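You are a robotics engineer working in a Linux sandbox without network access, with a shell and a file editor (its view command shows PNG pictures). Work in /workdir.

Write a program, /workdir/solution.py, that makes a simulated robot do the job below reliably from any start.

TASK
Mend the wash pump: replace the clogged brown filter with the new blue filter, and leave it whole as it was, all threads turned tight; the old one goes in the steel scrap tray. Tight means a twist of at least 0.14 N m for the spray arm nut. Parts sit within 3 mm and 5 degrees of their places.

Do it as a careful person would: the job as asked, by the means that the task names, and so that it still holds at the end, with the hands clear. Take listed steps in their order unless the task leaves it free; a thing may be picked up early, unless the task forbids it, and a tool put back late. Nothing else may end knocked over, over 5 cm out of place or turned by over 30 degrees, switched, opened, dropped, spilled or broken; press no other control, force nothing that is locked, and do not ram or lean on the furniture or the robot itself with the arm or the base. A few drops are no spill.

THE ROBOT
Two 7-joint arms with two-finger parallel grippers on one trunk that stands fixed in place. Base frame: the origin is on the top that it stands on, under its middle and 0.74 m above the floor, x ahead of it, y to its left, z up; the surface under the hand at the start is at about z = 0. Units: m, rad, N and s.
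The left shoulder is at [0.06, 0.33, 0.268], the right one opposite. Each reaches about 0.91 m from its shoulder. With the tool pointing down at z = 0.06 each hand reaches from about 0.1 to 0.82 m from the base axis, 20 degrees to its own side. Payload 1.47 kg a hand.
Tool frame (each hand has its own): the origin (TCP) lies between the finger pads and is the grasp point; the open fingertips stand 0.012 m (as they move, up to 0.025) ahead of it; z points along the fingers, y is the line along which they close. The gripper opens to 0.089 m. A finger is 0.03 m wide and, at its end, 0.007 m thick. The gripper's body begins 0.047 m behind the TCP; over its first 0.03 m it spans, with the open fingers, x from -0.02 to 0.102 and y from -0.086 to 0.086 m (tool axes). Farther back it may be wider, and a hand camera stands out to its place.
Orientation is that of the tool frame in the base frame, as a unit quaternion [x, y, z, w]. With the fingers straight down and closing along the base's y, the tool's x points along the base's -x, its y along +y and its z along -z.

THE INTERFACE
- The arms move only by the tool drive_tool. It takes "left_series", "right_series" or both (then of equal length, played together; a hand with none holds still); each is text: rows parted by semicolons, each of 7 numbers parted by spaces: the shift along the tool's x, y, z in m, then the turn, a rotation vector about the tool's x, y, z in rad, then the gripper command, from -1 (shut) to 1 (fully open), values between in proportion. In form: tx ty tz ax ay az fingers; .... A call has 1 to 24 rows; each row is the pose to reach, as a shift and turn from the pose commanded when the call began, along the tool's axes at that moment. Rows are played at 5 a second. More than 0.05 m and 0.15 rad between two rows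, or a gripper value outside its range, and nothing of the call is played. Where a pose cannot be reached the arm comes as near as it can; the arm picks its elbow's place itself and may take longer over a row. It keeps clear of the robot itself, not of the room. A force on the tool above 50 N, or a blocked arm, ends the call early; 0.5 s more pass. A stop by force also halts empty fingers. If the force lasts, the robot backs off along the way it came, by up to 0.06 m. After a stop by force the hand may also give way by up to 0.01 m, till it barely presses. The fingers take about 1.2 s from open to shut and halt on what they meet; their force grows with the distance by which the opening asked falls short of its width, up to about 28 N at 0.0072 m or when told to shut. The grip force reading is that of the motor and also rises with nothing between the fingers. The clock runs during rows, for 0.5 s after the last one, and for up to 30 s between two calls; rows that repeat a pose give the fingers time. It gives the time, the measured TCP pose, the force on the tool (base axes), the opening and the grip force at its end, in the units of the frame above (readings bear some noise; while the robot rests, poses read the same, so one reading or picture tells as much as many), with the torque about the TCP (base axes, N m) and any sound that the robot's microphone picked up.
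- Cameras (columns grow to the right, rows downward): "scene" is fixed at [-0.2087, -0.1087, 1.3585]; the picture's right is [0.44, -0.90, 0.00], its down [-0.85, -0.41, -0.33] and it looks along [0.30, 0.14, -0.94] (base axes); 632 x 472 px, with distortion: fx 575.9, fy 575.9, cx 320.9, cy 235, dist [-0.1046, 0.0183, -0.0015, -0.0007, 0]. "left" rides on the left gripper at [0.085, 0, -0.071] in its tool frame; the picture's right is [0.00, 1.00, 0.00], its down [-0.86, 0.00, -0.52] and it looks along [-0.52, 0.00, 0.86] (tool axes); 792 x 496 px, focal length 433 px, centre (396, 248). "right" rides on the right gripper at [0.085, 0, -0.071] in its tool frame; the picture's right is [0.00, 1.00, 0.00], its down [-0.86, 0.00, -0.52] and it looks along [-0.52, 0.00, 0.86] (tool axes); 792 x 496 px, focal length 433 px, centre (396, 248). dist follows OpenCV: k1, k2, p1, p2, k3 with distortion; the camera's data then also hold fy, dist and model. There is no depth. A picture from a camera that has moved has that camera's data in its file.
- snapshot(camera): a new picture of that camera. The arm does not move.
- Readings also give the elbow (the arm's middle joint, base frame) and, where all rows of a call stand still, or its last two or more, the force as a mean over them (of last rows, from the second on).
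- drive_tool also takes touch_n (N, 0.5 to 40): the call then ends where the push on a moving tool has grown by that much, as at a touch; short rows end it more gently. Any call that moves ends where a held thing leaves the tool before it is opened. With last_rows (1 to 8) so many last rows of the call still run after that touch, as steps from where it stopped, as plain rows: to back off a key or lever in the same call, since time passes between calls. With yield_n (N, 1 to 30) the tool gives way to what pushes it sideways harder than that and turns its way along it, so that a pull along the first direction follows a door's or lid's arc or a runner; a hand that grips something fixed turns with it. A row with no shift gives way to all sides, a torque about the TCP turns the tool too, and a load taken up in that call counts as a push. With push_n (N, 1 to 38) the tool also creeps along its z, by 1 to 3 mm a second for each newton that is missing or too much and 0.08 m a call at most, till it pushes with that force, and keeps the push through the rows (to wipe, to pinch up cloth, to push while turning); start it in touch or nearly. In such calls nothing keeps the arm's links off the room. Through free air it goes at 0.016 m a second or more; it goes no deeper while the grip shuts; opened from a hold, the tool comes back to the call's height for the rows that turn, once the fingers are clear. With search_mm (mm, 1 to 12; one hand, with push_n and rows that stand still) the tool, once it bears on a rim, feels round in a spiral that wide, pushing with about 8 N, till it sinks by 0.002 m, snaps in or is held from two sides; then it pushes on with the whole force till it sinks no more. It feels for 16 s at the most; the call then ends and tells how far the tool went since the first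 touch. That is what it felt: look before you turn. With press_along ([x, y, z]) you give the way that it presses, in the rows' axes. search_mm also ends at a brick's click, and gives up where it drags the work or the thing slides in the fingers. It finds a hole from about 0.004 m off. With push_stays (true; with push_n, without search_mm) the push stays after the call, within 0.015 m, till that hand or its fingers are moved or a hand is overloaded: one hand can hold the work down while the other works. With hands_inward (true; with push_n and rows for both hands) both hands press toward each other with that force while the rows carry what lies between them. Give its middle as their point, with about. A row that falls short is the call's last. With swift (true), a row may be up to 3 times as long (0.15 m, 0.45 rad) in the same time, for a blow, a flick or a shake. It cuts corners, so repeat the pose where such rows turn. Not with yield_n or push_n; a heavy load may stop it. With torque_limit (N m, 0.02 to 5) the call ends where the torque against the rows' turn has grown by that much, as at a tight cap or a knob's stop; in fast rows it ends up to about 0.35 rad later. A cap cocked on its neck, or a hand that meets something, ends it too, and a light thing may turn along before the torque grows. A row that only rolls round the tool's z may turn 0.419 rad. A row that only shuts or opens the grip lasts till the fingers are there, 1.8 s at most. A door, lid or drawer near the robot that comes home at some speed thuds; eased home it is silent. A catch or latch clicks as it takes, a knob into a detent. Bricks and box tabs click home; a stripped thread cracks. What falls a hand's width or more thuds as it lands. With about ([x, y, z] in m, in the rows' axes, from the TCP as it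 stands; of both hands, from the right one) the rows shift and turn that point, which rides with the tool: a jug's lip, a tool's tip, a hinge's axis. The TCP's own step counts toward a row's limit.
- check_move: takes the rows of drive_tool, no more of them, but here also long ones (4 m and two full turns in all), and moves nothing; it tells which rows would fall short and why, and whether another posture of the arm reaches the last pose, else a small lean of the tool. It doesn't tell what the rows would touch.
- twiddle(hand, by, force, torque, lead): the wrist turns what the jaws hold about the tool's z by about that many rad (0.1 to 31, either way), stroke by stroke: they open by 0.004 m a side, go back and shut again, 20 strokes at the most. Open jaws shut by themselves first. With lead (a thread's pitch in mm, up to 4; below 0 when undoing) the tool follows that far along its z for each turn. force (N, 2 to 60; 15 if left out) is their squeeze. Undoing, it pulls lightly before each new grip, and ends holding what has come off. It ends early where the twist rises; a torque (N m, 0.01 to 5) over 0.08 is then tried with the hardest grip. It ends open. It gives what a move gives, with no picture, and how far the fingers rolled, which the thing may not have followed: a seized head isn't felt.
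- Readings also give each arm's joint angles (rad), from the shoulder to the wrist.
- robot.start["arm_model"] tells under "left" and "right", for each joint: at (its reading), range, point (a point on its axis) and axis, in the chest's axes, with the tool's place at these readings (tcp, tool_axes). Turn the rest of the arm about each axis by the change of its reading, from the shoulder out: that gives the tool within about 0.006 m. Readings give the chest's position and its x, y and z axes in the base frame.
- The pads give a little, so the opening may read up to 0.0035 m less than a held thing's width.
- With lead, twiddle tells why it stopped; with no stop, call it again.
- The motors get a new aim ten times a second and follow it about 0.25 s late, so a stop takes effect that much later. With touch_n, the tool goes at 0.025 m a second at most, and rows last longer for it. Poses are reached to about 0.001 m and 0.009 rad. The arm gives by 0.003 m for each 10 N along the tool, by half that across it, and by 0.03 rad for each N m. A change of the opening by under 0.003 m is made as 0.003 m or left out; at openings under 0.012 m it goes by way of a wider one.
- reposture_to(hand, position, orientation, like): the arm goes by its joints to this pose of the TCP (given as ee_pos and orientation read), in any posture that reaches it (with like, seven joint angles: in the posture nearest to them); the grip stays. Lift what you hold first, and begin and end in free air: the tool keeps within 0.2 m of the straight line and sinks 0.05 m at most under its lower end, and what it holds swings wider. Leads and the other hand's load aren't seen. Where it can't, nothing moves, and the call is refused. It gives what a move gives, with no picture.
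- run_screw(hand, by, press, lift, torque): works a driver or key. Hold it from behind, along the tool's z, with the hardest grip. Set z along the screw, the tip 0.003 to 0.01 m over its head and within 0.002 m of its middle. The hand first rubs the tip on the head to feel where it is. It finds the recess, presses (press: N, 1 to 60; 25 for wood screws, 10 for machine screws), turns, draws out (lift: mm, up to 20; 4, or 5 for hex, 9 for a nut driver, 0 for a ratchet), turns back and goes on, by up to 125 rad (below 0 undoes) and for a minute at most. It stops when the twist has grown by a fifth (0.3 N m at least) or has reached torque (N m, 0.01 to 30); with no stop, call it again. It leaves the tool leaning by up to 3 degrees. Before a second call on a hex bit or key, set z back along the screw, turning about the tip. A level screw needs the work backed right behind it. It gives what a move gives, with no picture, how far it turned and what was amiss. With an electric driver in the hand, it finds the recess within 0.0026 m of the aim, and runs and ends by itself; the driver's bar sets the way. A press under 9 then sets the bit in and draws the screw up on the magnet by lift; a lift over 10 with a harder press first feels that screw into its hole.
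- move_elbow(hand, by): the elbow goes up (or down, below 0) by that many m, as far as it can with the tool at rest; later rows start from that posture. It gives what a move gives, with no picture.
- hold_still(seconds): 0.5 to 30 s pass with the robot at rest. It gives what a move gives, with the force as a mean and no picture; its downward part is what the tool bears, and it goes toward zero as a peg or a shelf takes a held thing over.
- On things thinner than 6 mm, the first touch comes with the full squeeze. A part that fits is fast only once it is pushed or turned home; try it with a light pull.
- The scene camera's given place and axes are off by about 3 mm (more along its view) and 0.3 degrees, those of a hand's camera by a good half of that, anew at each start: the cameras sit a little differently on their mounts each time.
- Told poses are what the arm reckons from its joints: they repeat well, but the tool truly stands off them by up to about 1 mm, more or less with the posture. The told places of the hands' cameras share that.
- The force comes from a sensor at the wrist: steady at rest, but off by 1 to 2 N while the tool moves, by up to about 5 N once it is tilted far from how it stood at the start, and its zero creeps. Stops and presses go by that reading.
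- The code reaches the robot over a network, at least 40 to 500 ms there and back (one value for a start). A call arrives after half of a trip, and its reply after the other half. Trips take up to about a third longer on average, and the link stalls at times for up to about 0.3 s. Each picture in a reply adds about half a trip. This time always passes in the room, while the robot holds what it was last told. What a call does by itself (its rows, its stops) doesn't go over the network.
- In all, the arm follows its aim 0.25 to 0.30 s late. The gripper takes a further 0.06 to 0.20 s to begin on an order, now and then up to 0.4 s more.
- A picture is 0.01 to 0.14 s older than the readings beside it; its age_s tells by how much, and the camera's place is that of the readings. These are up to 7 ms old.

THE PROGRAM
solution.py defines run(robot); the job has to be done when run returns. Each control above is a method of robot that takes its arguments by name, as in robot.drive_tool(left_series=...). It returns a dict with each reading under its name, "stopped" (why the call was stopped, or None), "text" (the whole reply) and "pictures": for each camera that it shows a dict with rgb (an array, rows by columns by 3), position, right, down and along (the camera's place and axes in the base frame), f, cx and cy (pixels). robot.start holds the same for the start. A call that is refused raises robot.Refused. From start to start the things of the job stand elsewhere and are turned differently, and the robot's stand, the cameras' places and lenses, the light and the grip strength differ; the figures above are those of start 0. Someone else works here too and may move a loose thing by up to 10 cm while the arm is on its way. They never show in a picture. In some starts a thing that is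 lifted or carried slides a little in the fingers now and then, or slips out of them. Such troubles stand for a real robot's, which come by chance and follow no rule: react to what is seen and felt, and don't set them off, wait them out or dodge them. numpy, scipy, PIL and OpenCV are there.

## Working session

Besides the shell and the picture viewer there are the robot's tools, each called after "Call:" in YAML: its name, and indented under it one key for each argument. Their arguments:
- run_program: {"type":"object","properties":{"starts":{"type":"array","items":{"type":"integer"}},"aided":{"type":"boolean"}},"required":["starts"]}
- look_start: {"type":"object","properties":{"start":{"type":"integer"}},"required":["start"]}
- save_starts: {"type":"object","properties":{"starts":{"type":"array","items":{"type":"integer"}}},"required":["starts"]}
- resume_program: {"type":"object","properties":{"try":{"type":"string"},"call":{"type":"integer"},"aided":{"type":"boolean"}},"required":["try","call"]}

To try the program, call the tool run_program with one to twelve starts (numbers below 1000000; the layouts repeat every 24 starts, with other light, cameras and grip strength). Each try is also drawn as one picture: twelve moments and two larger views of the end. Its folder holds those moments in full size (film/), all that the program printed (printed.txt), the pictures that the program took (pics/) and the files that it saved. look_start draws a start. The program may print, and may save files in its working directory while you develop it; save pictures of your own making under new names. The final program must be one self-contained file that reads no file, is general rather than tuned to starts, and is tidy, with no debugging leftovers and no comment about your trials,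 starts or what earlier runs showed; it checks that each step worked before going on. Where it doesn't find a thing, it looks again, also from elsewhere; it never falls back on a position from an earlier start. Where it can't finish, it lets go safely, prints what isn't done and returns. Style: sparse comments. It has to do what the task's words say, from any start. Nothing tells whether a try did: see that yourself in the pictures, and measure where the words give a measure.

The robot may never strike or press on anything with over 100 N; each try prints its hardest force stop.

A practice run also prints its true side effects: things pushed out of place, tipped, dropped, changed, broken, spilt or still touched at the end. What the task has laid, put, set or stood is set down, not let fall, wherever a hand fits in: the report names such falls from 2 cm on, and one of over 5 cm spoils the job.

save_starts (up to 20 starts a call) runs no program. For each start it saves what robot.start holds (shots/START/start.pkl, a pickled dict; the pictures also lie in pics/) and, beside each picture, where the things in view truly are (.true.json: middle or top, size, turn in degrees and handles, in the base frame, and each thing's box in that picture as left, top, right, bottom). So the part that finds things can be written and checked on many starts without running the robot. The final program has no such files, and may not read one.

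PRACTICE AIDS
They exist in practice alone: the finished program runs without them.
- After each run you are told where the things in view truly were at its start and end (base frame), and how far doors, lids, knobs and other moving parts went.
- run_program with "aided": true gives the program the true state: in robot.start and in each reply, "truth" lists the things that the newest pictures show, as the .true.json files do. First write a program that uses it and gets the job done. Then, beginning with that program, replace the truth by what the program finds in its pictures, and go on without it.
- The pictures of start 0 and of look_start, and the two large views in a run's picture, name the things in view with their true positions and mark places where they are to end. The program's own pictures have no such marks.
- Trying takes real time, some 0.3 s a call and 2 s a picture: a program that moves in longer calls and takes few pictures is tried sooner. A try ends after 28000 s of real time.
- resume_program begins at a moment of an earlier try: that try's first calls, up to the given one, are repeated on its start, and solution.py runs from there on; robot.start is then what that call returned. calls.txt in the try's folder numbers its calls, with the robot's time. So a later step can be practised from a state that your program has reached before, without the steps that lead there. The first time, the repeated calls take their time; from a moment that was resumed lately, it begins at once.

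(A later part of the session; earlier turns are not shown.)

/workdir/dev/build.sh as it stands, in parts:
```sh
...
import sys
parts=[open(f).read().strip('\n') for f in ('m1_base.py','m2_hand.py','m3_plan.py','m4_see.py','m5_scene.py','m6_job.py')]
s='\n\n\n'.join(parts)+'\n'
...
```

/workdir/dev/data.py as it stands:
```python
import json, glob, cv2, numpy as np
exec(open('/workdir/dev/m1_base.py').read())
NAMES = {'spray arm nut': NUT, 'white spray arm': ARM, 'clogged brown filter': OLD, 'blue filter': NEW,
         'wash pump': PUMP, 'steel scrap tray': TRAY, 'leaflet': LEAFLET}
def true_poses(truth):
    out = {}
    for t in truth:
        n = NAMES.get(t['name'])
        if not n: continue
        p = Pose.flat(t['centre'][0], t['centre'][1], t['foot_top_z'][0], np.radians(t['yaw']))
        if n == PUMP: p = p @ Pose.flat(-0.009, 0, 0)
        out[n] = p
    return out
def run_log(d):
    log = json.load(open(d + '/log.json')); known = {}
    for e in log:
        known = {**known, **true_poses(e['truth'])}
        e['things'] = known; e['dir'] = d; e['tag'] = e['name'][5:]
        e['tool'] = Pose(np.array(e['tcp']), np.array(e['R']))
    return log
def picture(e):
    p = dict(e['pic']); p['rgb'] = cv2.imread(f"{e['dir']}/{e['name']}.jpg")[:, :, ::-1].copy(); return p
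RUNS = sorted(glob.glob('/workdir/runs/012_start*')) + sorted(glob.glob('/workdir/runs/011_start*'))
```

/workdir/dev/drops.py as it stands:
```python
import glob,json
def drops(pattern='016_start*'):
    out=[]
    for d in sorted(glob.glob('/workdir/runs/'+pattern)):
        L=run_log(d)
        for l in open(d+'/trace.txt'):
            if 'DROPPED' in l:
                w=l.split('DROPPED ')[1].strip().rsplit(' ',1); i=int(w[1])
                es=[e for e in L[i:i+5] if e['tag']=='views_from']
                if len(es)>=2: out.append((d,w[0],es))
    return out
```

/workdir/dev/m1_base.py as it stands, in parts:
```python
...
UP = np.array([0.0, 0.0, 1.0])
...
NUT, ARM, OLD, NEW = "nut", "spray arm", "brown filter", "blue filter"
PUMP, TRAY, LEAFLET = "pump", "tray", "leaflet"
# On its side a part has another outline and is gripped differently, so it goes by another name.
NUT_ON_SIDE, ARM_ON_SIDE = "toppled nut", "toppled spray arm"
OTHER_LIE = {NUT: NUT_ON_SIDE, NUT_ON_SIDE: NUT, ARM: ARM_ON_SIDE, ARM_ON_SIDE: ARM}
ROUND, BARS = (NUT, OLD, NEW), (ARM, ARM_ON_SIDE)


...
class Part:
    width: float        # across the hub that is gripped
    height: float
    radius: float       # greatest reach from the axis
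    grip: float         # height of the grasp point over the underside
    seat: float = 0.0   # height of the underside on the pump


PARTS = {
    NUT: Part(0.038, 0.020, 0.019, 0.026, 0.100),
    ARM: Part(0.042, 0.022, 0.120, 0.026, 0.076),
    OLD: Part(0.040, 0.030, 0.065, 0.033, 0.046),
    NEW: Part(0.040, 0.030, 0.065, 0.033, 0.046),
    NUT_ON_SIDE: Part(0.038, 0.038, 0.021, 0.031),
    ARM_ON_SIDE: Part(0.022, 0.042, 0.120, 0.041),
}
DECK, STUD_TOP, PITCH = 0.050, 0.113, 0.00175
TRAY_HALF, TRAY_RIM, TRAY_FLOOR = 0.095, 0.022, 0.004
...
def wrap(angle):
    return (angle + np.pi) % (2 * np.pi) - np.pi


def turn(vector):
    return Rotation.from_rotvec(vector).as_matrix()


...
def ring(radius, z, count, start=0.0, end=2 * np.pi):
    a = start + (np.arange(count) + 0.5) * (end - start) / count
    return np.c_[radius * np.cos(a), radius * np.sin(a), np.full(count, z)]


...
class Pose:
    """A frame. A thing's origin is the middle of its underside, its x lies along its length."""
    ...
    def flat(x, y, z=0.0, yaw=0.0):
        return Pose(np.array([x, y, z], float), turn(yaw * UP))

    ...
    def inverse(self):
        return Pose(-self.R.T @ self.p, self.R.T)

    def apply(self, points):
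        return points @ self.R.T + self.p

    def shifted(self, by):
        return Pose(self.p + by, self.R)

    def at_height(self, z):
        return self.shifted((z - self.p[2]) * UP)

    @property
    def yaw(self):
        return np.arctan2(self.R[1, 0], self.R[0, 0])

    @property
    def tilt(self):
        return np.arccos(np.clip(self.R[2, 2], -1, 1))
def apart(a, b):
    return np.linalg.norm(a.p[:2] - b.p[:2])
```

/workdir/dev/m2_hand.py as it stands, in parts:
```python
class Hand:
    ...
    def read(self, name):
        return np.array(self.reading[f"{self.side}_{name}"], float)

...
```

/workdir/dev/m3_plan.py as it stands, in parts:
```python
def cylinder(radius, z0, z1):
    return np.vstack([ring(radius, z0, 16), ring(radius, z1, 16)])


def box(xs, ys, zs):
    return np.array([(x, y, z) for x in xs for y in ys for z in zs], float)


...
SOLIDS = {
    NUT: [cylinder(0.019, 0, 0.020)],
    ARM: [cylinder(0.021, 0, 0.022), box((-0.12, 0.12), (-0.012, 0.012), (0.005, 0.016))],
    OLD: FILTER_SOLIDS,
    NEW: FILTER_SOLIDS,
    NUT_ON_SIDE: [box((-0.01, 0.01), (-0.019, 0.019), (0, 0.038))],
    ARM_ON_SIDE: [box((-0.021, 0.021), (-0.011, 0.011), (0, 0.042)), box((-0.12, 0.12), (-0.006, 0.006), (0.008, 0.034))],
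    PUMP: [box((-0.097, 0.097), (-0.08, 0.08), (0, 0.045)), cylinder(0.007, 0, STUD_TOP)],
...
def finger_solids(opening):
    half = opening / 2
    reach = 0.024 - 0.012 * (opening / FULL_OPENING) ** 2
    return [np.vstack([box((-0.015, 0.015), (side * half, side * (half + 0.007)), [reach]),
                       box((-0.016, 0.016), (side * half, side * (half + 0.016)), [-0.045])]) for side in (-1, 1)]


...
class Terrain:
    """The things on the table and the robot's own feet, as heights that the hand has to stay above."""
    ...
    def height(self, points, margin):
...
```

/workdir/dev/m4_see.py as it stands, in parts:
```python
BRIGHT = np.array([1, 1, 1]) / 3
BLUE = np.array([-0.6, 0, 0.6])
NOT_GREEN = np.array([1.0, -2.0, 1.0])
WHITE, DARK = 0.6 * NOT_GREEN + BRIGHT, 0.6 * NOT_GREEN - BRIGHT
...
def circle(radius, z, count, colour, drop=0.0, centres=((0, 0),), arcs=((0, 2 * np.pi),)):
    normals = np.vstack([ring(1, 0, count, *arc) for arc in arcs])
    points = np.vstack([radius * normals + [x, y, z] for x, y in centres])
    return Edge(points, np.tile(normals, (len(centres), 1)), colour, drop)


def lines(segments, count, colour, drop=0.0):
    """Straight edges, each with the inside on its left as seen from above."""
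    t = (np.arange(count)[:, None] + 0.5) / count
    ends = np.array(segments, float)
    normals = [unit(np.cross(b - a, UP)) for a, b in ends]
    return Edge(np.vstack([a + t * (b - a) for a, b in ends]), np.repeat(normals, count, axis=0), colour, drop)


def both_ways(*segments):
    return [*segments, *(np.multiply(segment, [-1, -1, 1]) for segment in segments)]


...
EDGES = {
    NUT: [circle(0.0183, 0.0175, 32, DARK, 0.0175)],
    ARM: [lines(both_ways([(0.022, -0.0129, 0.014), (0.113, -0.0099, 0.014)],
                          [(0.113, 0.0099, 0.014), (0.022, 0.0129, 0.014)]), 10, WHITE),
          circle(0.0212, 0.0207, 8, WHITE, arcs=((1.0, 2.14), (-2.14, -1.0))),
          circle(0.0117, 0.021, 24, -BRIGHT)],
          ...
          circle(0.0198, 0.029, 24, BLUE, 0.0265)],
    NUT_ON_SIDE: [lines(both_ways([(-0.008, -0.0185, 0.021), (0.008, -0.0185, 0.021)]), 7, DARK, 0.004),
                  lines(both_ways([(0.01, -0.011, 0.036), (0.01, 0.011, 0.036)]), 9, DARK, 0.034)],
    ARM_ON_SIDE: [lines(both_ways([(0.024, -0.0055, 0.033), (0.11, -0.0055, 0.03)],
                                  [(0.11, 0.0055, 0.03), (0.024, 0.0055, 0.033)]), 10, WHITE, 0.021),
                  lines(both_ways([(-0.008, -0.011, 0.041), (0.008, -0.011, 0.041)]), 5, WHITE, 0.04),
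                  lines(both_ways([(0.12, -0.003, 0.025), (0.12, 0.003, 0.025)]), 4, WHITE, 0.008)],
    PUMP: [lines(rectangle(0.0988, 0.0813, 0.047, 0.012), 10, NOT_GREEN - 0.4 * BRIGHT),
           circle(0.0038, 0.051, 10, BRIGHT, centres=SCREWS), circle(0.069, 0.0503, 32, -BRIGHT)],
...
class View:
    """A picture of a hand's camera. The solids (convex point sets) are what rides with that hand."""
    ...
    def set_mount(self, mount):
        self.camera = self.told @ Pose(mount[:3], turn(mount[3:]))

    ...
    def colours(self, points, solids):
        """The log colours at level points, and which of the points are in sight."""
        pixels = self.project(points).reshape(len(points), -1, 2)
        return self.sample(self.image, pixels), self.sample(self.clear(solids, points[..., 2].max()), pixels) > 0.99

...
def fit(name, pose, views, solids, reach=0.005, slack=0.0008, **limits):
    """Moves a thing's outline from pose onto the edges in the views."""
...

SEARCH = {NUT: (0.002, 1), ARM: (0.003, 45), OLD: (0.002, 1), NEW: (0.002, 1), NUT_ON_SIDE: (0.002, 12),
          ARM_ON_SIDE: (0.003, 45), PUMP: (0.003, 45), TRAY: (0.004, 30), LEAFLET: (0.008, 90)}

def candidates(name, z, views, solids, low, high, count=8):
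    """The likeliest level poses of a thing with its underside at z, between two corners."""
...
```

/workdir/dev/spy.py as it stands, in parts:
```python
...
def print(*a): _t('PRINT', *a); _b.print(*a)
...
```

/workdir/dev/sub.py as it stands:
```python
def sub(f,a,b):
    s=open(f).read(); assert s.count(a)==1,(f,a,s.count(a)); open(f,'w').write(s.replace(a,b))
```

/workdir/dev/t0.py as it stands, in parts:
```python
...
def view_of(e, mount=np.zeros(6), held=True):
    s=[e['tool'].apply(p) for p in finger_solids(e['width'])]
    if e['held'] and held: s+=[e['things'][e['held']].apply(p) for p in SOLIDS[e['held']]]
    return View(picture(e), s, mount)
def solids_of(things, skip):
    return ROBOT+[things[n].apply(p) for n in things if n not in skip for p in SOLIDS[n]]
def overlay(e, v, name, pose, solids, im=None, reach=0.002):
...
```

View /workdir/pics/m.png

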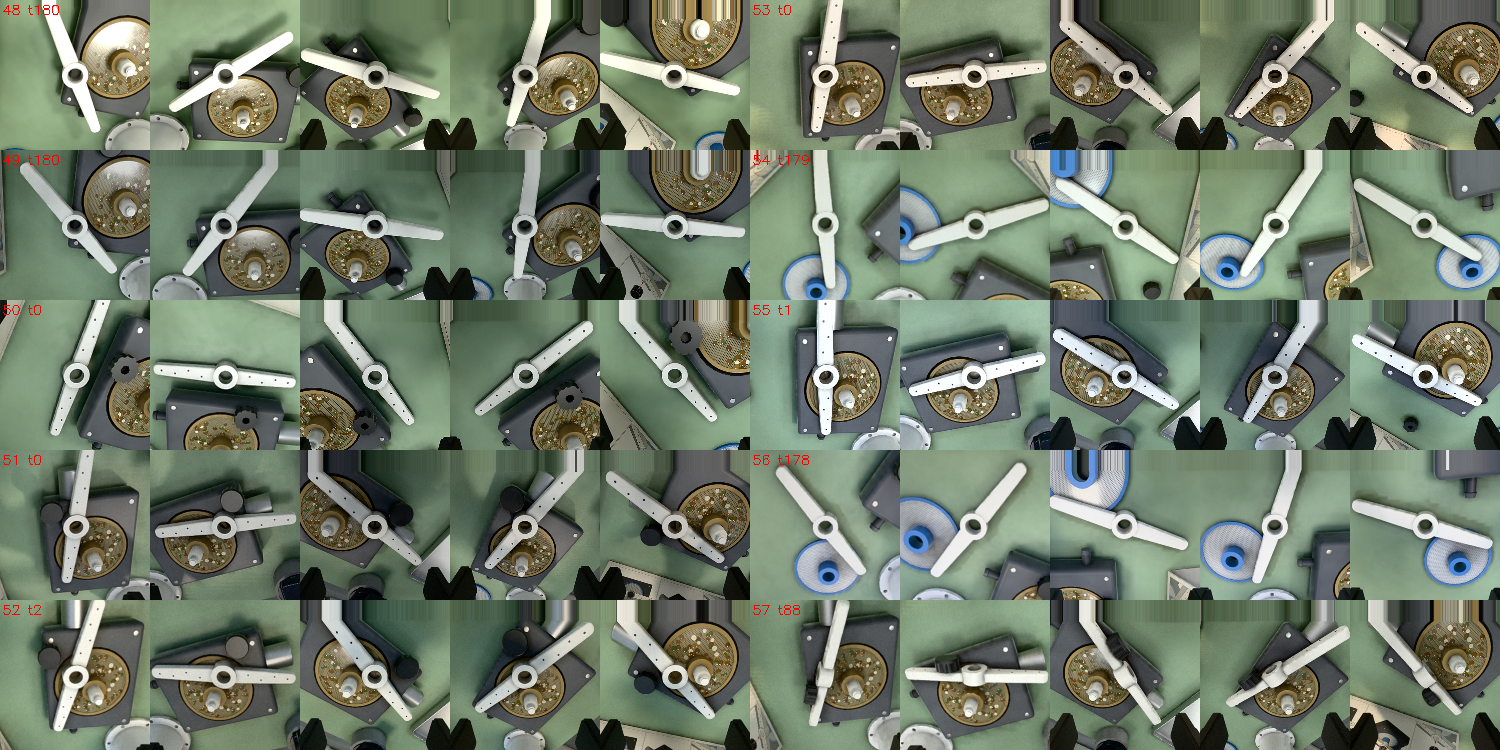

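```bash
cd /workdir/dev; cat > t11.py <<'Q'
exec(open('t0.py').read()); exec(open('drops.py').read())
D=[x for x in drops() if x[1]==ARM]
np.set_printoptions(precision=2)
ims=[]
for d,name,es in D:
    tr=[t for e in es for t in e['truth'] if NAMES.get(t['name'])==name][-1]
    if 5<tr['tilt']<170: continue
    B={n:Pose(np.array(p),np.array(R)) for n,(p,R) in es[0]['believed'].items()}
    so=solids_of(B,[name]); V=[view_of(e,np.array(e['mount'])) for e in es]
    pose=Pose.flat(*tr['centre'][:2],tr['centre'][2]-.011,np.radians(tr['yaw']))
    best=max((fit(ARM,pose@Pose.flat(0,0,0,a),V[2:],so,.006,.001,rise=.02,tilt=.2) for a in (0,np.pi/2)),key=lambda s:s.support)
    xs=np.r_[np.arange(-.11,-.028,.0005),np.arange(.028,.11,.0005)]
    pts=np.stack(np.meshgrid(xs,np.arange(-.006,.0061,.0005),[.015],indexing='ij'),-1)[:,:,0]
    out=[];col=[]
    for v in V[2:]:
        c,seen=v.colours(best.pose.apply(pts),so); b=c@BRIGHT
        bh=cv2.morphologyEx(b.astype(np.float32),cv2.MORPH_BLACKHAT,np.ones((15,15),np.uint8))
        ok=cv2.erode(seen.astype(np.uint8),np.ones((15,15),np.uint8))>0
        out.append([round(float(np.mean(bh[ok]>t)),3) for t in (.1,.2,.3)])
        col.append(np.clip(bh*ok*500,0,255).T)
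    ims.append(np.vstack(col+[col[0][:3]*0+128]))
    print(d[-2:],tr['tilt'],f'{best.support:.2f}',out)
cv2.imwrite('/workdir/pics/m.png',cv2.resize(np.vstack(ims).astype(np.uint8),None,fx=2,fy=1.2))
Q
python t11.py
```

```text
48 180 0.88 [[0.0, 0.0, 0.0], [0.0, 0.0, 0.0], [0.0, 0.0, 0.0]]
49 180 0.88 [[0.0, 0.0, 0.0], [0.0, 0.0, 0.0], [0.0, 0.0, 0.0]]
50 0 0.86 [[0.051, 0.04, 0.034], [0.049, 0.041, 0.033], [0.049, 0.04, 0.034]]
51 0 0.89 [[0.048, 0.038, 0.032], [0.046, 0.036, 0.03], [0.05, 0.04, 0.033]]
52 2 0.92 [[0.047, 0.036, 0.028], [0.049, 0.037, 0.029], [0.046, 0.035, 0.028]]
53 0 0.87 [[0.049, 0.04, 0.034], [0.046, 0.038, 0.032], [0.049, 0.041, 0.034]]
54 179 0.78 [[0.0, 0.0, 0.0], [0.0, 0.0, 0.0], [0.0, 0.0, 0.0]]
55 1 0.90 [[0.049, 0.04, 0.035], [0.046, 0.037, 0.031], [0.051, 0.042, 0.036]]
56 178 0.84 [[0.0, 0.0, 0.0], [0.0, 0.0, 0.0], [0.0, 0.0, 0.0]]
```

View /workdir/pics/m.png

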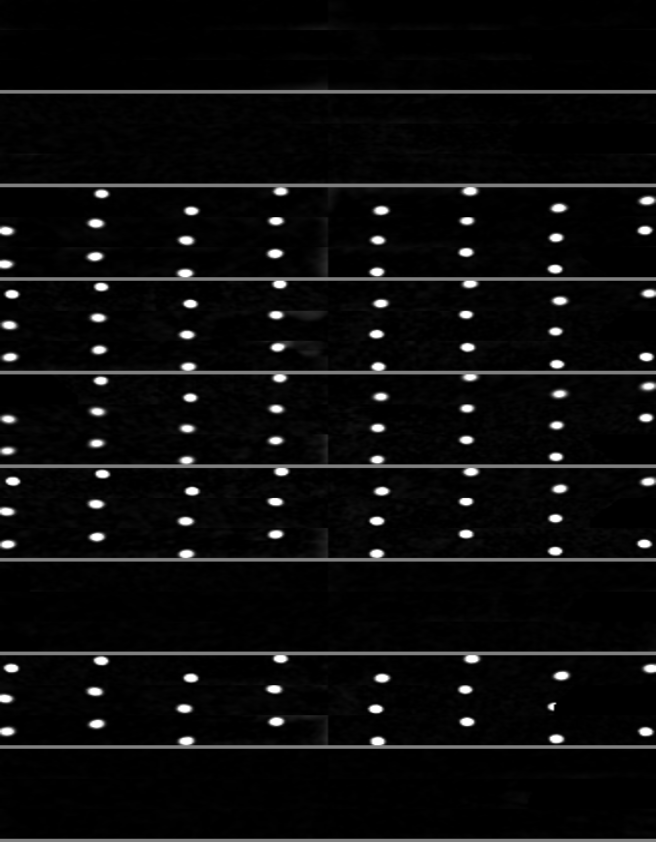

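```bash
cd /workdir/dev; cat sub.py; cat > ed1.py <<'Q'
from sub import sub
# m1
sub('m1_base.py','''# On its side a part has another outline and is gripped differently, so it goes by another name.
NUT_ON_SIDE, ARM_ON_SIDE = "toppled nut", "toppled spray arm"
OTHER_LIE = {NUT: NUT_ON_SIDE, NUT_ON_SIDE: NUT, ARM: ARM_ON_SIDE, ARM_ON_SIDE: ARM}
ROUND, BARS = (NUT, OLD, NEW), (ARM, ARM_ON_SIDE)
''','''# On its side the spray arm has another outline and is gripped differently, so it goes by another name.
TOPPLED = "toppled spray arm"
ROUND, BARS = (NUT, OLD, NEW), (ARM, TOPPLED)
''')
sub('m1_base.py','''    seat: float = 0.0   # height of the underside on the pump
''','''    seat: float = 0.0   # height of the underside on the pump
    blade: float = 0.0  # width across a blade
''')
sub('m1_base.py','''0.026, 0.076),''','''0.026, 0.076, blade=0.0235),''')
sub('m1_base.py','''    NUT_ON_SIDE: Part(0.038, 0.038, 0.021, 0.031),
    ARM_ON_SIDE: Part(0.022, 0.042, 0.120, 0.041),
''','''    TOPPLED: Part(0.022, 0.042, 0.120, 0.043, blade=0.011),
''')
sub('m1_base.py','''    def at_height(self, z):
        return self.shifted((z - self.p[2]) * UP)
''','''    def at_height(self, z):
        return self.shifted((z - self.p[2]) * UP)

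    def levelled(self):
        return Pose.flat(*self.p, self.yaw)

    def spun(self, angle):
        return self @ Pose.flat(0, 0, 0, angle)
''')
# m3
sub('m3_plan.py','''    NUT_ON_SIDE: [box((-0.01, 0.01), (-0.019, 0.019), (0, 0.038))],
    ARM_ON_SIDE: [''','''    TOPPLED: [''')
# m4
sub('m4_see.py','''    NUT_ON_SIDE: [lines(both_ways([(-0.008, -0.0185, 0.021), (0.008, -0.0185, 0.021)]), 7, DARK, 0.004),
                  lines(both_ways([(0.01, -0.011, 0.036), (0.01, 0.011, 0.036)]), 9, DARK, 0.034)],
    ARM_ON_SIDE: [lines(both_ways([(0.024, -0.0055, 0.033), (0.11, -0.0055, 0.03)],
                                  [(0.11, 0.0055, 0.03), (0.024, 0.0055, 0.033)]), 10, WHITE, 0.021),
                  lines(both_ways([(-0.008, -0.011, 0.041), (0.008, -0.011, 0.041)]), 5, WHITE, 0.04),
                  lines(both_ways([(0.12, -0.003, 0.025), (0.12, 0.003, 0.025)]), 4, WHITE, 0.008)],
''','''    TOPPLED: [lines(both_ways([(0.024, -0.0055, 0.033), (0.11, -0.0055, 0.03)],
                              [(0.11, 0.0055, 0.03), (0.024, 0.0055, 0.033)]), 10, WHITE, 0.021),
              lines(both_ways([(-0.008, -0.011, 0.041), (0.008, -0.011, 0.041)]), 5, WHITE, 0.04),
              lines(both_ways([(0.12, -0.003, 0.025), (0.12, 0.003, 0.025)]), 4, WHITE, 0.008)],
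''')
sub('m4_see.py','''32, DARK, 0.0175)],''','''32, DARK, 0.0175), circle(0.0172, 0.02, 20, BRIGHT)],''')
sub('m4_see.py','''NEW: (0.002, 1), NUT_ON_SIDE: (0.002, 12),
          ARM_ON_SIDE: (0.003, 45), PUMP:''','''NEW: (0.002, 1), TOPPLED: (0.003, 45),
          PUMP:''')
Q
python ed1.py
cat > m5_scene.py <<'Q'
def lies(name):
    return BARS if name in BARS else (name,)


def loose(name):
    """How freely a part that has fallen may rise and tip in a fit."""
    return dict(rise=0.02, tilt=1e-5 if name == NUT else 0.2)


def leanings(name):
    """The tilts from which a fallen part is fitted."""
    if name in (OLD, NEW):
        vectors = [np.zeros(3), *ring(0.35, 0, 6), *ring(0.75, 0, 8)]
    else:
        vectors = [[0, pitch, 0] for pitch in ((0, -0.25, 0.25, -0.5, 0.5) if name in BARS else (0,))]
    return [Pose(np.zeros(3), turn(vector)) for vector in vectors]


class Scene:
    """Where the things are, as far as the working hand's camera has shown."""
    SUPPORT = {NUT: 0.4, ARM: 0.5, TOPPLED: 0.5, OLD: 0.33, NEW: 0.45, PUMP: 0.42, TRAY: 0.42, LEAFLET: 0.35}
    LOW, HIGH = np.array([-0.1, -0.45]), np.array([0.75, 0.85])
    CELL = 0.01

    def __init__(self, robot, hand, shoulders):
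        self.robot, self.hand, self.shoulders = robot, hand, shoulders
        self.things = {}
        self.held, self.in_hand = None, None
        self.arm_upright = True
        self.mount = np.zeros(6)
        axes = (np.arange(low, high, self.CELL) for low, high in zip(self.LOW, self.HIGH))
        self.cells = np.stack(np.meshgrid(*axes, [0.0], indexing="ij"), axis=-1)[:, :, 0]
        self.bare = np.zeros(self.cells.shape[:2], bool)

    def lie(self, name):
        """The name that a thing goes by as it lies now."""
        return next(lie for lie in lies(name) if lie in self.things)

    def terrain(self, *skip):
        return Terrain(self.things, self.shoulders, (self.held, *skip))

    def solids(self, *skip):
        feet = [solid + shoulder * [1, 1, 0] for shoulder in self.shoulders
                for solid in (cylinder(0.05, 0, 0.28), cylinder(0.064, 0, 0.015))]
        mast = box((-0.04, 0.08), (-0.045, 0.045), (0, 0.16))
        return [*feet, mast, *(pose.apply(solid) for name, pose in self.things.items()
                               if name not in (self.held, *skip) for solid in SOLIDS[name])]

    def on_post(self, name):
        return name in PARTS and name in self.things and apart(self.things[name], self.things[PUMP]) < 0.008

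    def in_tray(self, name):
        place = (self.things[TRAY].inverse() @ self.things[name]).p
        return abs(place[:2]).max() < TRAY_HALF - PARTS[name].radius and place[2] < 0.012

    def update(self, name, pose):
        if name in self.things and name in (*BARS, PUMP, TRAY):
            period = np.pi / 2 if name == TRAY else np.pi
            pose = pose.spun(period * np.round(wrap(self.things[name].yaw - pose.yaw) / period))
        if name == PUMP and PUMP in self.things:
            change = pose @ self.things[PUMP].inverse()
            self.things.update({part: change @ self.things[part] for part in PARTS if self.on_post(part)})
        for lie in lies(name):
            self.things.pop(lie, None)
        self.things[name] = pose

    def look(self):
        tool, side = self.hand.pose, self.hand.side
        picture = self.robot.snapshot(camera=side)["pictures"][side]
        view = View(picture, [tool.apply(solid) for solid in finger_solids(self.hand.width)], self.mount)
        if self.held:
            self.measure_grip(view)
            view.solids += [(tool @ self.in_hand).apply(solid) for solid in SOLIDS[self.held]]
        return view

    def measure_grip(self, view):
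        """Follows a part that slides or tips in the fingers. Of the dark nut only the height shows."""
        tool = self.hand.pose
        limits = dict(level=1e-5, rise=0.005) if self.held == NUT else dict(level=0.003, rise=0.005, tilt=0.05)
        best = max((fit(self.held, (tool @ self.in_hand).shifted(-slide * UP), [view], [], 0.003, **limits)
                    for slide in (0, 0.005, 0.010, 0.015)), key=lambda sighting: sighting.support)
        if best.support > 0.8 * self.SUPPORT[self.held]:
            self.in_hand = tool.inverse() @ best.pose

    def believes(self, sighting, views):
        name = sighting.name
        if sighting.support < self.SUPPORT[name] or sighting.seen < 0.18 or sighting.doubt > 0.002:
            return False
        if name not in (OLD, NEW):
            return True
        rim = sighting.pose.apply(ring(0.0625, 0.005, 48))
        tints = np.concatenate([colours[seen] @ BLUE for colours, seen in
                                (view.colours(rim, self.solids(OLD, NEW)) for view in views)])
        return np.mean(tints * (1 if name == NEW else -1) > 0.08) > 0.5 if len(tints) else False

    def confirm(self, name, views, keep=True, reach=0.005, **limits):
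        """Whether the thing shows about where it is thought to be; if so, its pose is refined."""
        sighting = fit(name, self.things[name], views, self.solids(name), reach, **limits)
        believed = self.believes(sighting, views)
        if believed and keep:
            self.update(name, sighting.pose)
        return believed

    def shows_nozzles(self, views):
        """Whether the spray arm's blades show the dark dots of their upper side."""
        xs, ys = np.arange(0.028, 0.078, 0.0005), np.arange(-0.006, 0.0061, 0.0005)
        blades = np.stack(np.meshgrid(np.r_[-xs[::-1], xs], ys, [0.015], indexing="ij"), axis=-1)[:, :, 0]
        patch, dips = np.ones((15, 15), np.uint8), []
        for view in views:
            colours, seen = view.colours(self.things[ARM].apply(blades), self.solids(ARM))
            dip = cv2.morphologyEx(colours @ BRIGHT, cv2.MORPH_BLACKHAT, patch)
            dips.extend(dip[cv2.erode(seen.astype(np.uint8), patch) > 0])
        return np.count_nonzero(np.greater(dips, 0.2)) > 0.012 * len(dips)

    def bounds(self, near, reach):
        return (self.LOW, self.HIGH) if near is None else (near.p[:2] - reach, near.p[:2] + reach)

    def plausible(self, sightings, views):
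        """The sightings that are clear and not inside something else, the best first."""
        clear = [s for s in sightings if s.seen > 0.55 and s.support > 1.3 * self.SUPPORT[s.name]
                 and -0.006 < s.pose.p[2] and (s.name != TOPPLED or abs(s.pose.R[2, 1]) < 0.3)
                 and self.terrain(s.name, *PARTS).height(s.pose.p, -0.015) < s.pose.p[2] + 0.03]
        return (s for s in sorted(clear, key=lambda s: -s.merit) if self.believes(s, views))

    def search(self, name, views, near=None):
        """Looks for a thing that stands level on the table."""
        solids = self.solids(name, *(part for part in PARTS if name == PUMP and self.on_post(part)))
        sightings = [fit(name, guess, views, solids, 0.01, 0.0015 if name in PARTS else 0.003)
                     for guess in candidates(name, 0.0, views, solids, *self.bounds(near, 0.16))]
        best = next(self.plausible(sightings, views), None)
        if best:
            self.update(name, best.pose)
        return bool(best)

    def suspects(self, name, views, near, reach):
        """Places where a part may be that was moved or has fallen, be it level, leaning or on its side."""
        solids, sightings, distinct = self.solids(*lies(name)), [], []
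        for lie in lies(name):
            guesses = [guess for z in (0.0, 0.025, 0.05, 0.075)
                       for guess in candidates(lie, z, views, solids, *self.bounds(near, reach), 3)]
            guesses += candidates(lie, PARTS[lie].seat, views, solids, *self.bounds(self.things[PUMP], 0.002), 1)
            sightings += [fit(lie, guess @ leaning, views, solids, 0.012, 0.0015, **loose(lie))
                          for guess in guesses for leaning in leanings(lie)]
        for sighting in self.plausible(sightings, views):
            if all(apart(sighting.pose, other.pose) > 0.03 for other in distinct):
                distinct.append(sighting)
        return distinct[:3]

    def verify(self, name, views, near):
        """Measures a part that was lost in views from close by; whether it is there."""
        for suspect in self.suspects(name, views, near, 0.03):
            name = suspect.name
            sighting = fit(name, suspect.pose, views, self.solids(*lies(name)), **loose(name))
            if sighting.support > 1.3 * self.SUPPORT[name]:
                pose = sighting.pose.levelled() if sighting.pose.tilt < 0.07 else sighting.pose
                self.update(name, pose.at_height(0.0) if pose.p[2] < 0.002 else pose)
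                if name in BARS:
                    self.arm_upright = name == ARM and self.shows_nozzles(views)
                return True
        return False

    def calibrate(self, views):
        self.mount = calibrate(self.things, [PUMP, NUT], views, self.solids)
        for view in views:
            view.set_mount(self.mount)

    def mark_bare(self, views):
        """Notes where the green table top itself has been seen."""
        for view in views:
            colours, seen = view.colours(self.cells, self.solids())
            self.bare |= seen & (colours @ NOT_GREEN < -0.12)

    def bare_share(self, points):
        index = np.rint((points[..., :2] - self.LOW) / self.CELL).astype(int)
        index = np.clip(index, 0, np.array(self.bare.shape) - 1)
        return self.bare[index[..., 0], index[..., 1]].mean(axis=-1)
Q
cat > t12.py <<'Q'
exec(open('t0.py').read()); exec(open('drops.py').read()); exec(open('m5_scene.py').read())
import sys
np.set_printoptions(precision=1)
SH=[np.array([.06,.33,.268]),np.array([.06,-.33,.268])]
def scene_of(e):
    s=Scene(None,None,SH); s.things.update({n:Pose(np.array(p),np.array(R)) for n,(p,R) in e['believed'].items()}); return s
def centre(n,p): return p.apply(np.array([0,0,PARTS[n].height/2]))
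if __name__=='__main__':
  for d,name,es in drops():
    if name not in sys.argv[1:]: continue
    t0=time.time()
    tr=[t for e in es for t in e['truth'] if NAMES.get(t['name'])==name][-1]
    sc=scene_of(es[0]); V=[view_of(e,np.array(e['mount'])) for e in es]
    S=sc.suspects(name,V[:2],sc.things[name],.16)
    err=lambda n,p:np.linalg.norm(centre(n,p)-tr['centre'])*1000
    line=f"{d[-2:]} z{tr['centre'][2]} t{tr['tilt']:3d} | "+'; '.join(f'{s.name[:5]} s{s.support:.2f} e{err(s.name,s.pose):.0f}' for s in S)
    if len(V)>2:
        ok=sc.verify(name,V[2:],Pose.flat(*tr['centre'])); n=sc.lie(name)
        line+=f" | {ok} {n} e{err(n,sc.things[n]):.1f} t{np.degrees(sc.things[n].tilt):.0f} up {sc.arm_upright}"
    print(line,'%.1fs'%(time.time()-t0),flush=True)
Q
(python t12.py nut "spray arm" > o1.txt 2>&1 &) ; python t12.py "brown filter" "blue filter" > o2.txt 2>&1; sleep 20; cat o1.txt o2.txt
```

```text
def sub(f,a,b):
    s=open(f).read(); assert s.count(a)==1,(f,a,s.count(a)); open(f,'w').write(s.replace(a,b))
48 z0.062 t  0 | nut s0.63 e3 | True nut e0.9 t0 up True 1.1s
48 z0.063 t180 | spray s0.92 e2 | True spray arm e3.7 t0 up False 11.4s
49 z0.062 t  0 | nut s0.64 e1; nut s0.58 e88 | True nut e1.1 t0 up True 0.9s
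49 z0.063 t180 | spray s0.96 e1 | True spray arm e2.6 t0 up False 10.6s
50 z0.062 t180 | nut s0.62 e3; nut s0.62 e69 | False nut e81.5 t0 up True 0.9s
50 z0.011 t  0 | spray s0.97 e2 | True spray arm e1.8 t0 up True 11.2s
51 z0.062 t  0 | nut s0.56 e3 | True nut e0.9 t0 up True 1.0s
51 z0.063 t  0 | spray s0.98 e1 | True spray arm e1.1 t0 up True 10.4s
52 z0.062 t  0 | nut s0.67 e2; nut s0.58 e89 | True nut e1.1 t0 up True 0.9s
52 z0.062 t  2 | spray s0.88 e2 | True spray arm e1.4 t0 up True 10.5s
53 z0.062 t  0 | nut s0.73 e4; nut s0.53 e110 | True nut e1.6 t0 up True 0.9s
53 z0.063 t  0 | spray s0.94 e1 | True spray arm e1.8 t0 up True 10.3s
54 z0.01 t  0 | nut s0.79 e4 | True nut e1.2 t0 up True 0.9s
54 z0.012 t179 | spray s0.88 e2 | True spray arm e2.8 t0 up False 10.3s
55 z0.062 t  0 | nut s0.73 e2; nut s0.64 e61; nut s0.52 e99 | True nut e1.6 t0 up True 1.0s
55 z0.063 t  1 | spray s0.92 e1 | True spray arm e0.8 t0 up True 10.8s
56 z0.062 t  0 | nut s0.75 e2; nut s0.79 e60 | True nut e1.6 t0 up True 1.0s
56 z0.012 t178 | spray s0.98 e1 | True spray arm e2.4 t0 up False 10.9s
57 z0.07 t 88 | nut s0.56 e3 | False nut e84.1 t0 up True 0.9s
57 z0.073 t 88 | toppl s0.86 e1 | False spray arm e73.2 t1 up True 10.5s
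48 z0.036 t 16 | brown s0.87 e3 | True brown filter e1.5 t17 up True 11.6s
49 z0.034 t 18 | brown s0.89 e3 | True brown filter e1.3 t19 up True 11.3s
50 z0.035 t 15 | brown s0.92 e3 | True brown filter e1.6 t16 up True 11.4s
51 z0.08 t 16 | blue  s0.98 e1 | True blue filter e0.6 t17 up True 15.8s
53 z0.034 t 14 | brown s0.89 e4 | True brown filter e2.0 t14 up True 11.7s
54 z0.048 t 33 | brown s0.82 e1 | True brown filter e0.7 t31 up True 11.2s
54 z0.033 t 17 | blue  s0.96 e1 | True blue filter e1.5 t17 up True 14.1s
55 z0.015 t  0 | blue  s0.97 e2 | True blue filter e1.4 t0 up True 15.6s
56 z0.034 t 18 | brown s0.81 e3 | True brown filter e1.3 t19 up True 11.1s
57 z0.105 t 50 | brown s0.88 e2 | True brown filter e0.4 t48 up True 10.8s
```

```bash
cd /workdir/dev; cat > t13.py <<'Q'
__name__='x'; exec(open('t12.py').read())
np.set_printoptions(precision=3)
for d,name,es in drops():
    tr=[t for e in es for t in e['truth'] if NAMES.get(t['name'])==name][-1]
    sc=scene_of(es[0]); V=[view_of(e,np.array(e['mount'])) for e in es]
    if name==NUT:
        for s in sc.suspects(name,V[:2],sc.things[name],.16):
            sc2=scene_of(es[0])
            S=sc2.suspects(name,V[2:],s.pose,.03)
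            print(d[-2:],s.pose.p,f'{s.support:.2f}','true' if np.linalg.norm(centre(NUT,s.pose)-tr['centre'])<.01 else 'FALSE',[(x.pose.p,round(x.support,2),round(fit(NUT,x.pose,V[2:],sc2.solids(NUT),**loose(NUT)).support,2)) for x in S])
    if name==ARM and d.endswith('57'):
        s=sc.suspects(name,V[:2],sc.things[name],.16)[0]
        for sl in (.0015,.0008):
            f=fit(TOPPLED,s.pose,V[2:],sc.solids(ARM),.012,sl,**loose(ARM)); print(f.support,f.seen,f.doubt,f.pose.p,f.pose.R[2])
        print([(x.name,x.support) for x in sc.suspects(name,V[2:],s.pose,.03)])
        ims=[overlay(e,v,TOPPLED,f.pose,sc.solids(ARM)) for e,v in zip(es[2:],V[2:])]
        cv2.imwrite('/workdir/pics/m.png',np.hstack([i[:330,100:700] for i in ims]))
Q
python t13.py
```

```text
48 [0.244 0.061 0.049] 0.63 true [(array([0.244, 0.06 , 0.052]), np.float64(0.81), np.float64(0.76))]
49 [0.21  0.072 0.051] 0.64 true [(array([0.21 , 0.072, 0.051]), np.float64(0.74), np.float64(0.65))]
49 [0.177 0.152 0.049] 0.58 FALSE [(array([0.153, 0.176, 0.052]), np.float64(0.64), np.float64(0.5)), (array([0.175, 0.15 , 0.053]), np.float64(0.64), np.float64(0.48))]
50 [0.239 0.114 0.054] 0.62 true [(array([0.238, 0.115, 0.053]), np.float64(0.64), np.float64(0.5))]
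50 [0.178 0.148 0.05 ] 0.62 FALSE [(array([0.18 , 0.144, 0.046]), np.float64(0.73), np.float64(0.54)), (array([0.161, 0.118, 0.048]), np.float64(0.69), np.float64(0.55))]
51 [0.229 0.065 0.049] 0.56 true [(array([0.23 , 0.064, 0.052]), np.float64(0.81), np.float64(0.74))]
52 [0.24  0.088 0.05 ] 0.67 true [(array([0.24 , 0.088, 0.051]), np.float64(0.8), np.float64(0.73))]
52 [0.178 0.152 0.047] 0.58 FALSE [(array([0.178, 0.149, 0.052]), np.float64(0.53), np.float64(0.64))]
53 [0.248 0.061 0.048] 0.73 true [(array([0.248, 0.06 , 0.051]), np.float64(0.84), np.float64(0.81))]
53 [0.18  0.148 0.05 ] 0.53 FALSE [(array([0.18 , 0.144, 0.045]), np.float64(0.66), np.float64(0.64))]
54 [ 0.333  0.126 -0.003] 0.79 true [(array([ 0.332,  0.126, -0.001]), np.float64(0.78), np.float64(0.76))]
55 [0.233 0.167 0.051] 0.73 true [(array([0.233, 0.167, 0.051]), np.float64(0.83), np.float64(0.76))]
55 [0.176 0.151 0.047] 0.64 FALSE [(array([0.182, 0.152, 0.065]), np.float64(0.62), np.float64(0.61)), (array([0.168, 0.118, 0.053]), np.float64(0.53), np.float64(0.48))]
55 [0.136 0.153 0.058] 0.52 FALSE [(array([0.157, 0.151, 0.077]), np.float64(0.62), np.float64(0.35)), (array([0.127, 0.184, 0.031]), np.float64(0.52), np.float64(0.43)), (array([0.127, 0.137, 0.042]), np.float64(0.53), np.float64(0.44))]
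56 [0.231 0.172 0.05 ] 0.75 true [(array([0.231, 0.172, 0.051]), np.float64(0.79), np.float64(0.73))]
56 [0.175 0.152 0.045] 0.79 FALSE [(array([0.158, 0.15 , 0.077]), np.float64(0.57), np.float64(0.31)), (array([0.174, 0.12 , 0.055]), np.float64(0.52), np.float64(0.41))]
57 [0.23  0.16  0.057] 0.56 true [(array([0.229, 0.159, 0.057]), np.float64(0.59), np.float64(0.37))]
0.8835111507440033 2.7758620689655173 0.0002095245357875253 [0.219 0.122 0.054] [-0.1   -0.093  0.991]
0.5257627162112058 2.7586206896551726 0.00022945369501147886 [0.218 0.122 0.053] [-0.093 -0.054  0.994]
[('toppled spray arm', np.float64(0.8956857957422534))]
```

View /workdir/pics/m.png

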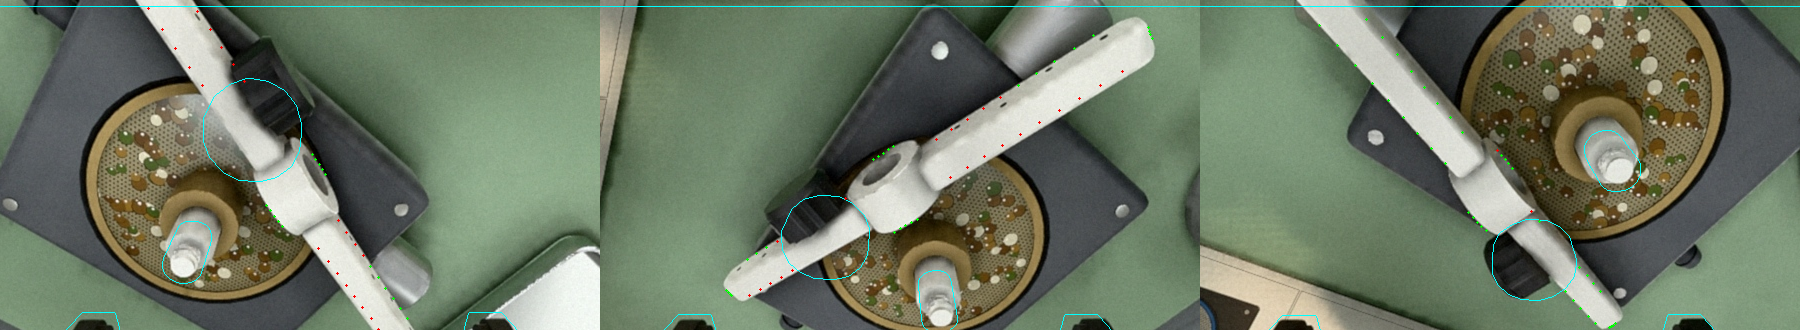

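```bash
cd /workdir/dev; cat > t14.py <<'Q'
__name__='x'; exec(open('t12.py').read())
np.set_printoptions(precision=3)
cases=[]
for d,name,es in drops():
    if name==ARM and d.endswith('57'): cases.append((es,es[2:])); cases.append((es,es[:2]))
for r in ('015_start26','015_start37'):
    L=run_log('/workdir/runs/'+r)
    es=[e for e in L if e['tag']=='find_again-views_from'][-2:]
    cases.append((es,es))
C=[]
for es,use in cases:
    tr=[t for e in es for t in e['truth'] if NAMES.get(t['name'])==ARM][-1]; print(tr)
    sc=scene_of(es[0]); V=[view_of(e,np.array(e['mount'])) for e in use]
    s=sc.suspects(ARM,V,Pose.flat(*tr['centre']),.03); print([(x.name,x.support,x.pose.p,x.pose.R[2]) for x in s], sc.things[PUMP].inverse().apply(s[0].pose.p), np.degrees(wrap(s[0].pose.yaw-sc.things[PUMP].yaw)))
    C.append((s[0].pose,V,sc.solids(ARM),tr))
def model(h,z0,z1,drop,hh=.011,hz=.041,hd=.04):
    return [lines(both_ways([(0.024, -h, z0), (0.11, -h, z1)],[(0.11, h, z1), (0.024, h, z0)]), 10, WHITE, drop),
              lines(both_ways([(-0.008, -hh, hz), (0.008, -hh, hz)]), 5, WHITE, hd),
              lines(both_ways([(0.12, -0.003, 0.025), (0.12, 0.003, 0.025)]), 4, WHITE, 0.008)]
def score(p):
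    EDGES[TOPPLED]=model(*p)
    return [fit(TOPPLED,pose,V,so,.006,.0007,**loose(ARM)) for pose,V,so,tr in C]
p=np.array([.0055,.033,.03,.021,.011,.041,.04]); best=np.mean([s.support for s in score(p)])
for it in range(3):
  for i in range(len(p)):
    for d in (.0005,-.0005,.001,-.001,.002,-.002):
        q=p.copy(); q[i]+=d; v=np.mean([s.support for s in score(q)])
        if v>best+.002: best,p=v,q
  print(p*1000,best)
for s,c in zip(score(p),C): print(s.support,centre(TOPPLED,s.pose)-c[3]['centre'],s.pose.R[2])
Q
python t14.py
```

```text
{'name': 'white spray arm', 'centre': [0.217, 0.125, 0.073], 'size': [0.24, 0.042, 0.022], 'yaw': -107.0, 'tilt': 88, 'foot_top_z': [0.04, 0.106]}
[('toppled spray arm', np.float64(0.8958815226784995), array([0.219, 0.122, 0.054]), array([-0.101, -0.095,  0.99 ]))] [-0.028 -0.049  0.054] -16.474486389087147
{'name': 'white spray arm', 'centre': [0.217, 0.125, 0.073], 'size': [0.24, 0.042, 0.022], 'yaw': -107.0, 'tilt': 88, 'foot_top_z': [0.04, 0.106]}
[('toppled spray arm', np.float64(0.8585858585858586), array([0.221, 0.121, 0.053]), array([-0.089, -0.26 ,  0.962]))] [-0.029 -0.051  0.053] -16.84167585290299
{'name': 'white spray arm', 'centre': [0.276, 0.116, 0.021], 'size': [0.24, 0.042, 0.022], 'yaw': -90.0, 'tilt': 90, 'foot_top_z': [-0.012, 0.054]}
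[('toppled spray arm', np.float64(0.7913043478260869), array([0.284, 0.114, 0.003]), array([-0.116, -0.288,  0.951]))] [-0.035 -0.114  0.002] 0.6067167018960582
{'name': 'white spray arm', 'centre': [0.294, 0.072, 0.021], 'size': [0.24, 0.042, 0.022], 'yaw': -81.0, 'tilt': 90, 'foot_top_z': [-0.012, 0.055]}
[('toppled spray arm', np.float64(0.8260897399256469), array([0.295, 0.074, 0.002]), array([-0.203,  0.005,  0.979]))] [-0.076 -0.124  0.002] 8.032472535034753
[ 7.  36.5 31.  21.  11.  41.  40. ] 0.8920585207858043
[ 7.  36.5 31.  21.  11.  41.  40. ] 0.8920585207858043
[ 7.  36.5 31.  21.  11.  41.  40. ] 0.8920585207858043
0.8088754745049305 [-0.    -0.002  0.   ] [-0.082 -0.07   0.994]
0.9393084833250036 [-0.    -0.001 -0.   ] [-0.084 -0.098  0.992]
0.8771929824561403 [ 0.002 -0.     0.   ] [-0.106 -0.12   0.987]
0.9428571428571428 [ 0.002 -0.     0.001] [-0.105 -0.086  0.991]
```

```bash
cd /workdir/dev; python - <<'Q'
s=open('t14.py').read()
s=s.replace("def score(p):","""def unroll(p):
    c=centre(TOPPLED,p); R=p.R@turn([-np.arcsin(p.R[2,1]),0,0]); return Pose(c-R[:,2]*.021,R)
C=[(Pose(np.array(tr['centre'])-unroll(p).R[:,2]*.021,unroll(p).R),V,so,tr) for p,V,so,tr in C]
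def score(p):""").replace(".006,.0007,**loose(ARM))",".004,.0007,rise=.0005)").replace("p=np.array([.0055,.033,.03,.021,.011,.041,.04])","p=np.array([.007,.034,.031,.021,.011,.041,.04])")
s+="""
for pose,V,so,tr in C:
    f=fit(TOPPLED,pose,V,so,.006,.0008,**loose(ARM)); print(f.support,centre(TOPPLED,f.pose)-tr['centre'],f.pose.R[2])
ims=[overlay(e,v,TOPPLED,score(p)[0].pose,C[0][2]) for e,v in zip(cases[0][1],C[0][1])]
cv2.imwrite('/workdir/pics/m.png',np.hstack([i[:330,100:700] for i in ims]))
"""
open('t14.py','w').write(s)
Q
python t14.py | tail -11
```

```text
[ 7.5 32.  29.5 23.  11.  41.  39.5] 0.8793519456958914
[ 7.5 31.5 29.5 23.  11.  41.  37.5] 0.886898467401561
[ 7.5 31.5 29.5 23.  11.  41.  35.5] 0.8892887286949901
0.8702572020201788 [-0.001 -0.     0.   ] [-0.101 -0.     0.995]
0.8787878787878788 [-0.001 -0.001  0.   ] [-0.089 -0.001  0.996]
0.9655172413793104 [ 0.001 -0.     0.   ] [-0.116 -0.002  0.993]
0.8425925925925926 [0.    0.007 0.   ] [-0.203  0.     0.979]
0.8629564609766404 [-0.001 -0.001  0.001] [-0.093 -0.002  0.996]
0.8777796969715237 [-0.001 -0.001  0.   ] [-0.09  -0.015  0.996]
0.9655172413793104 [0.002 0.    0.003] [-0.131 -0.027  0.991]
0.8857142857142857 [ 0.001 -0.     0.   ] [-0.097 -0.03   0.995]
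```

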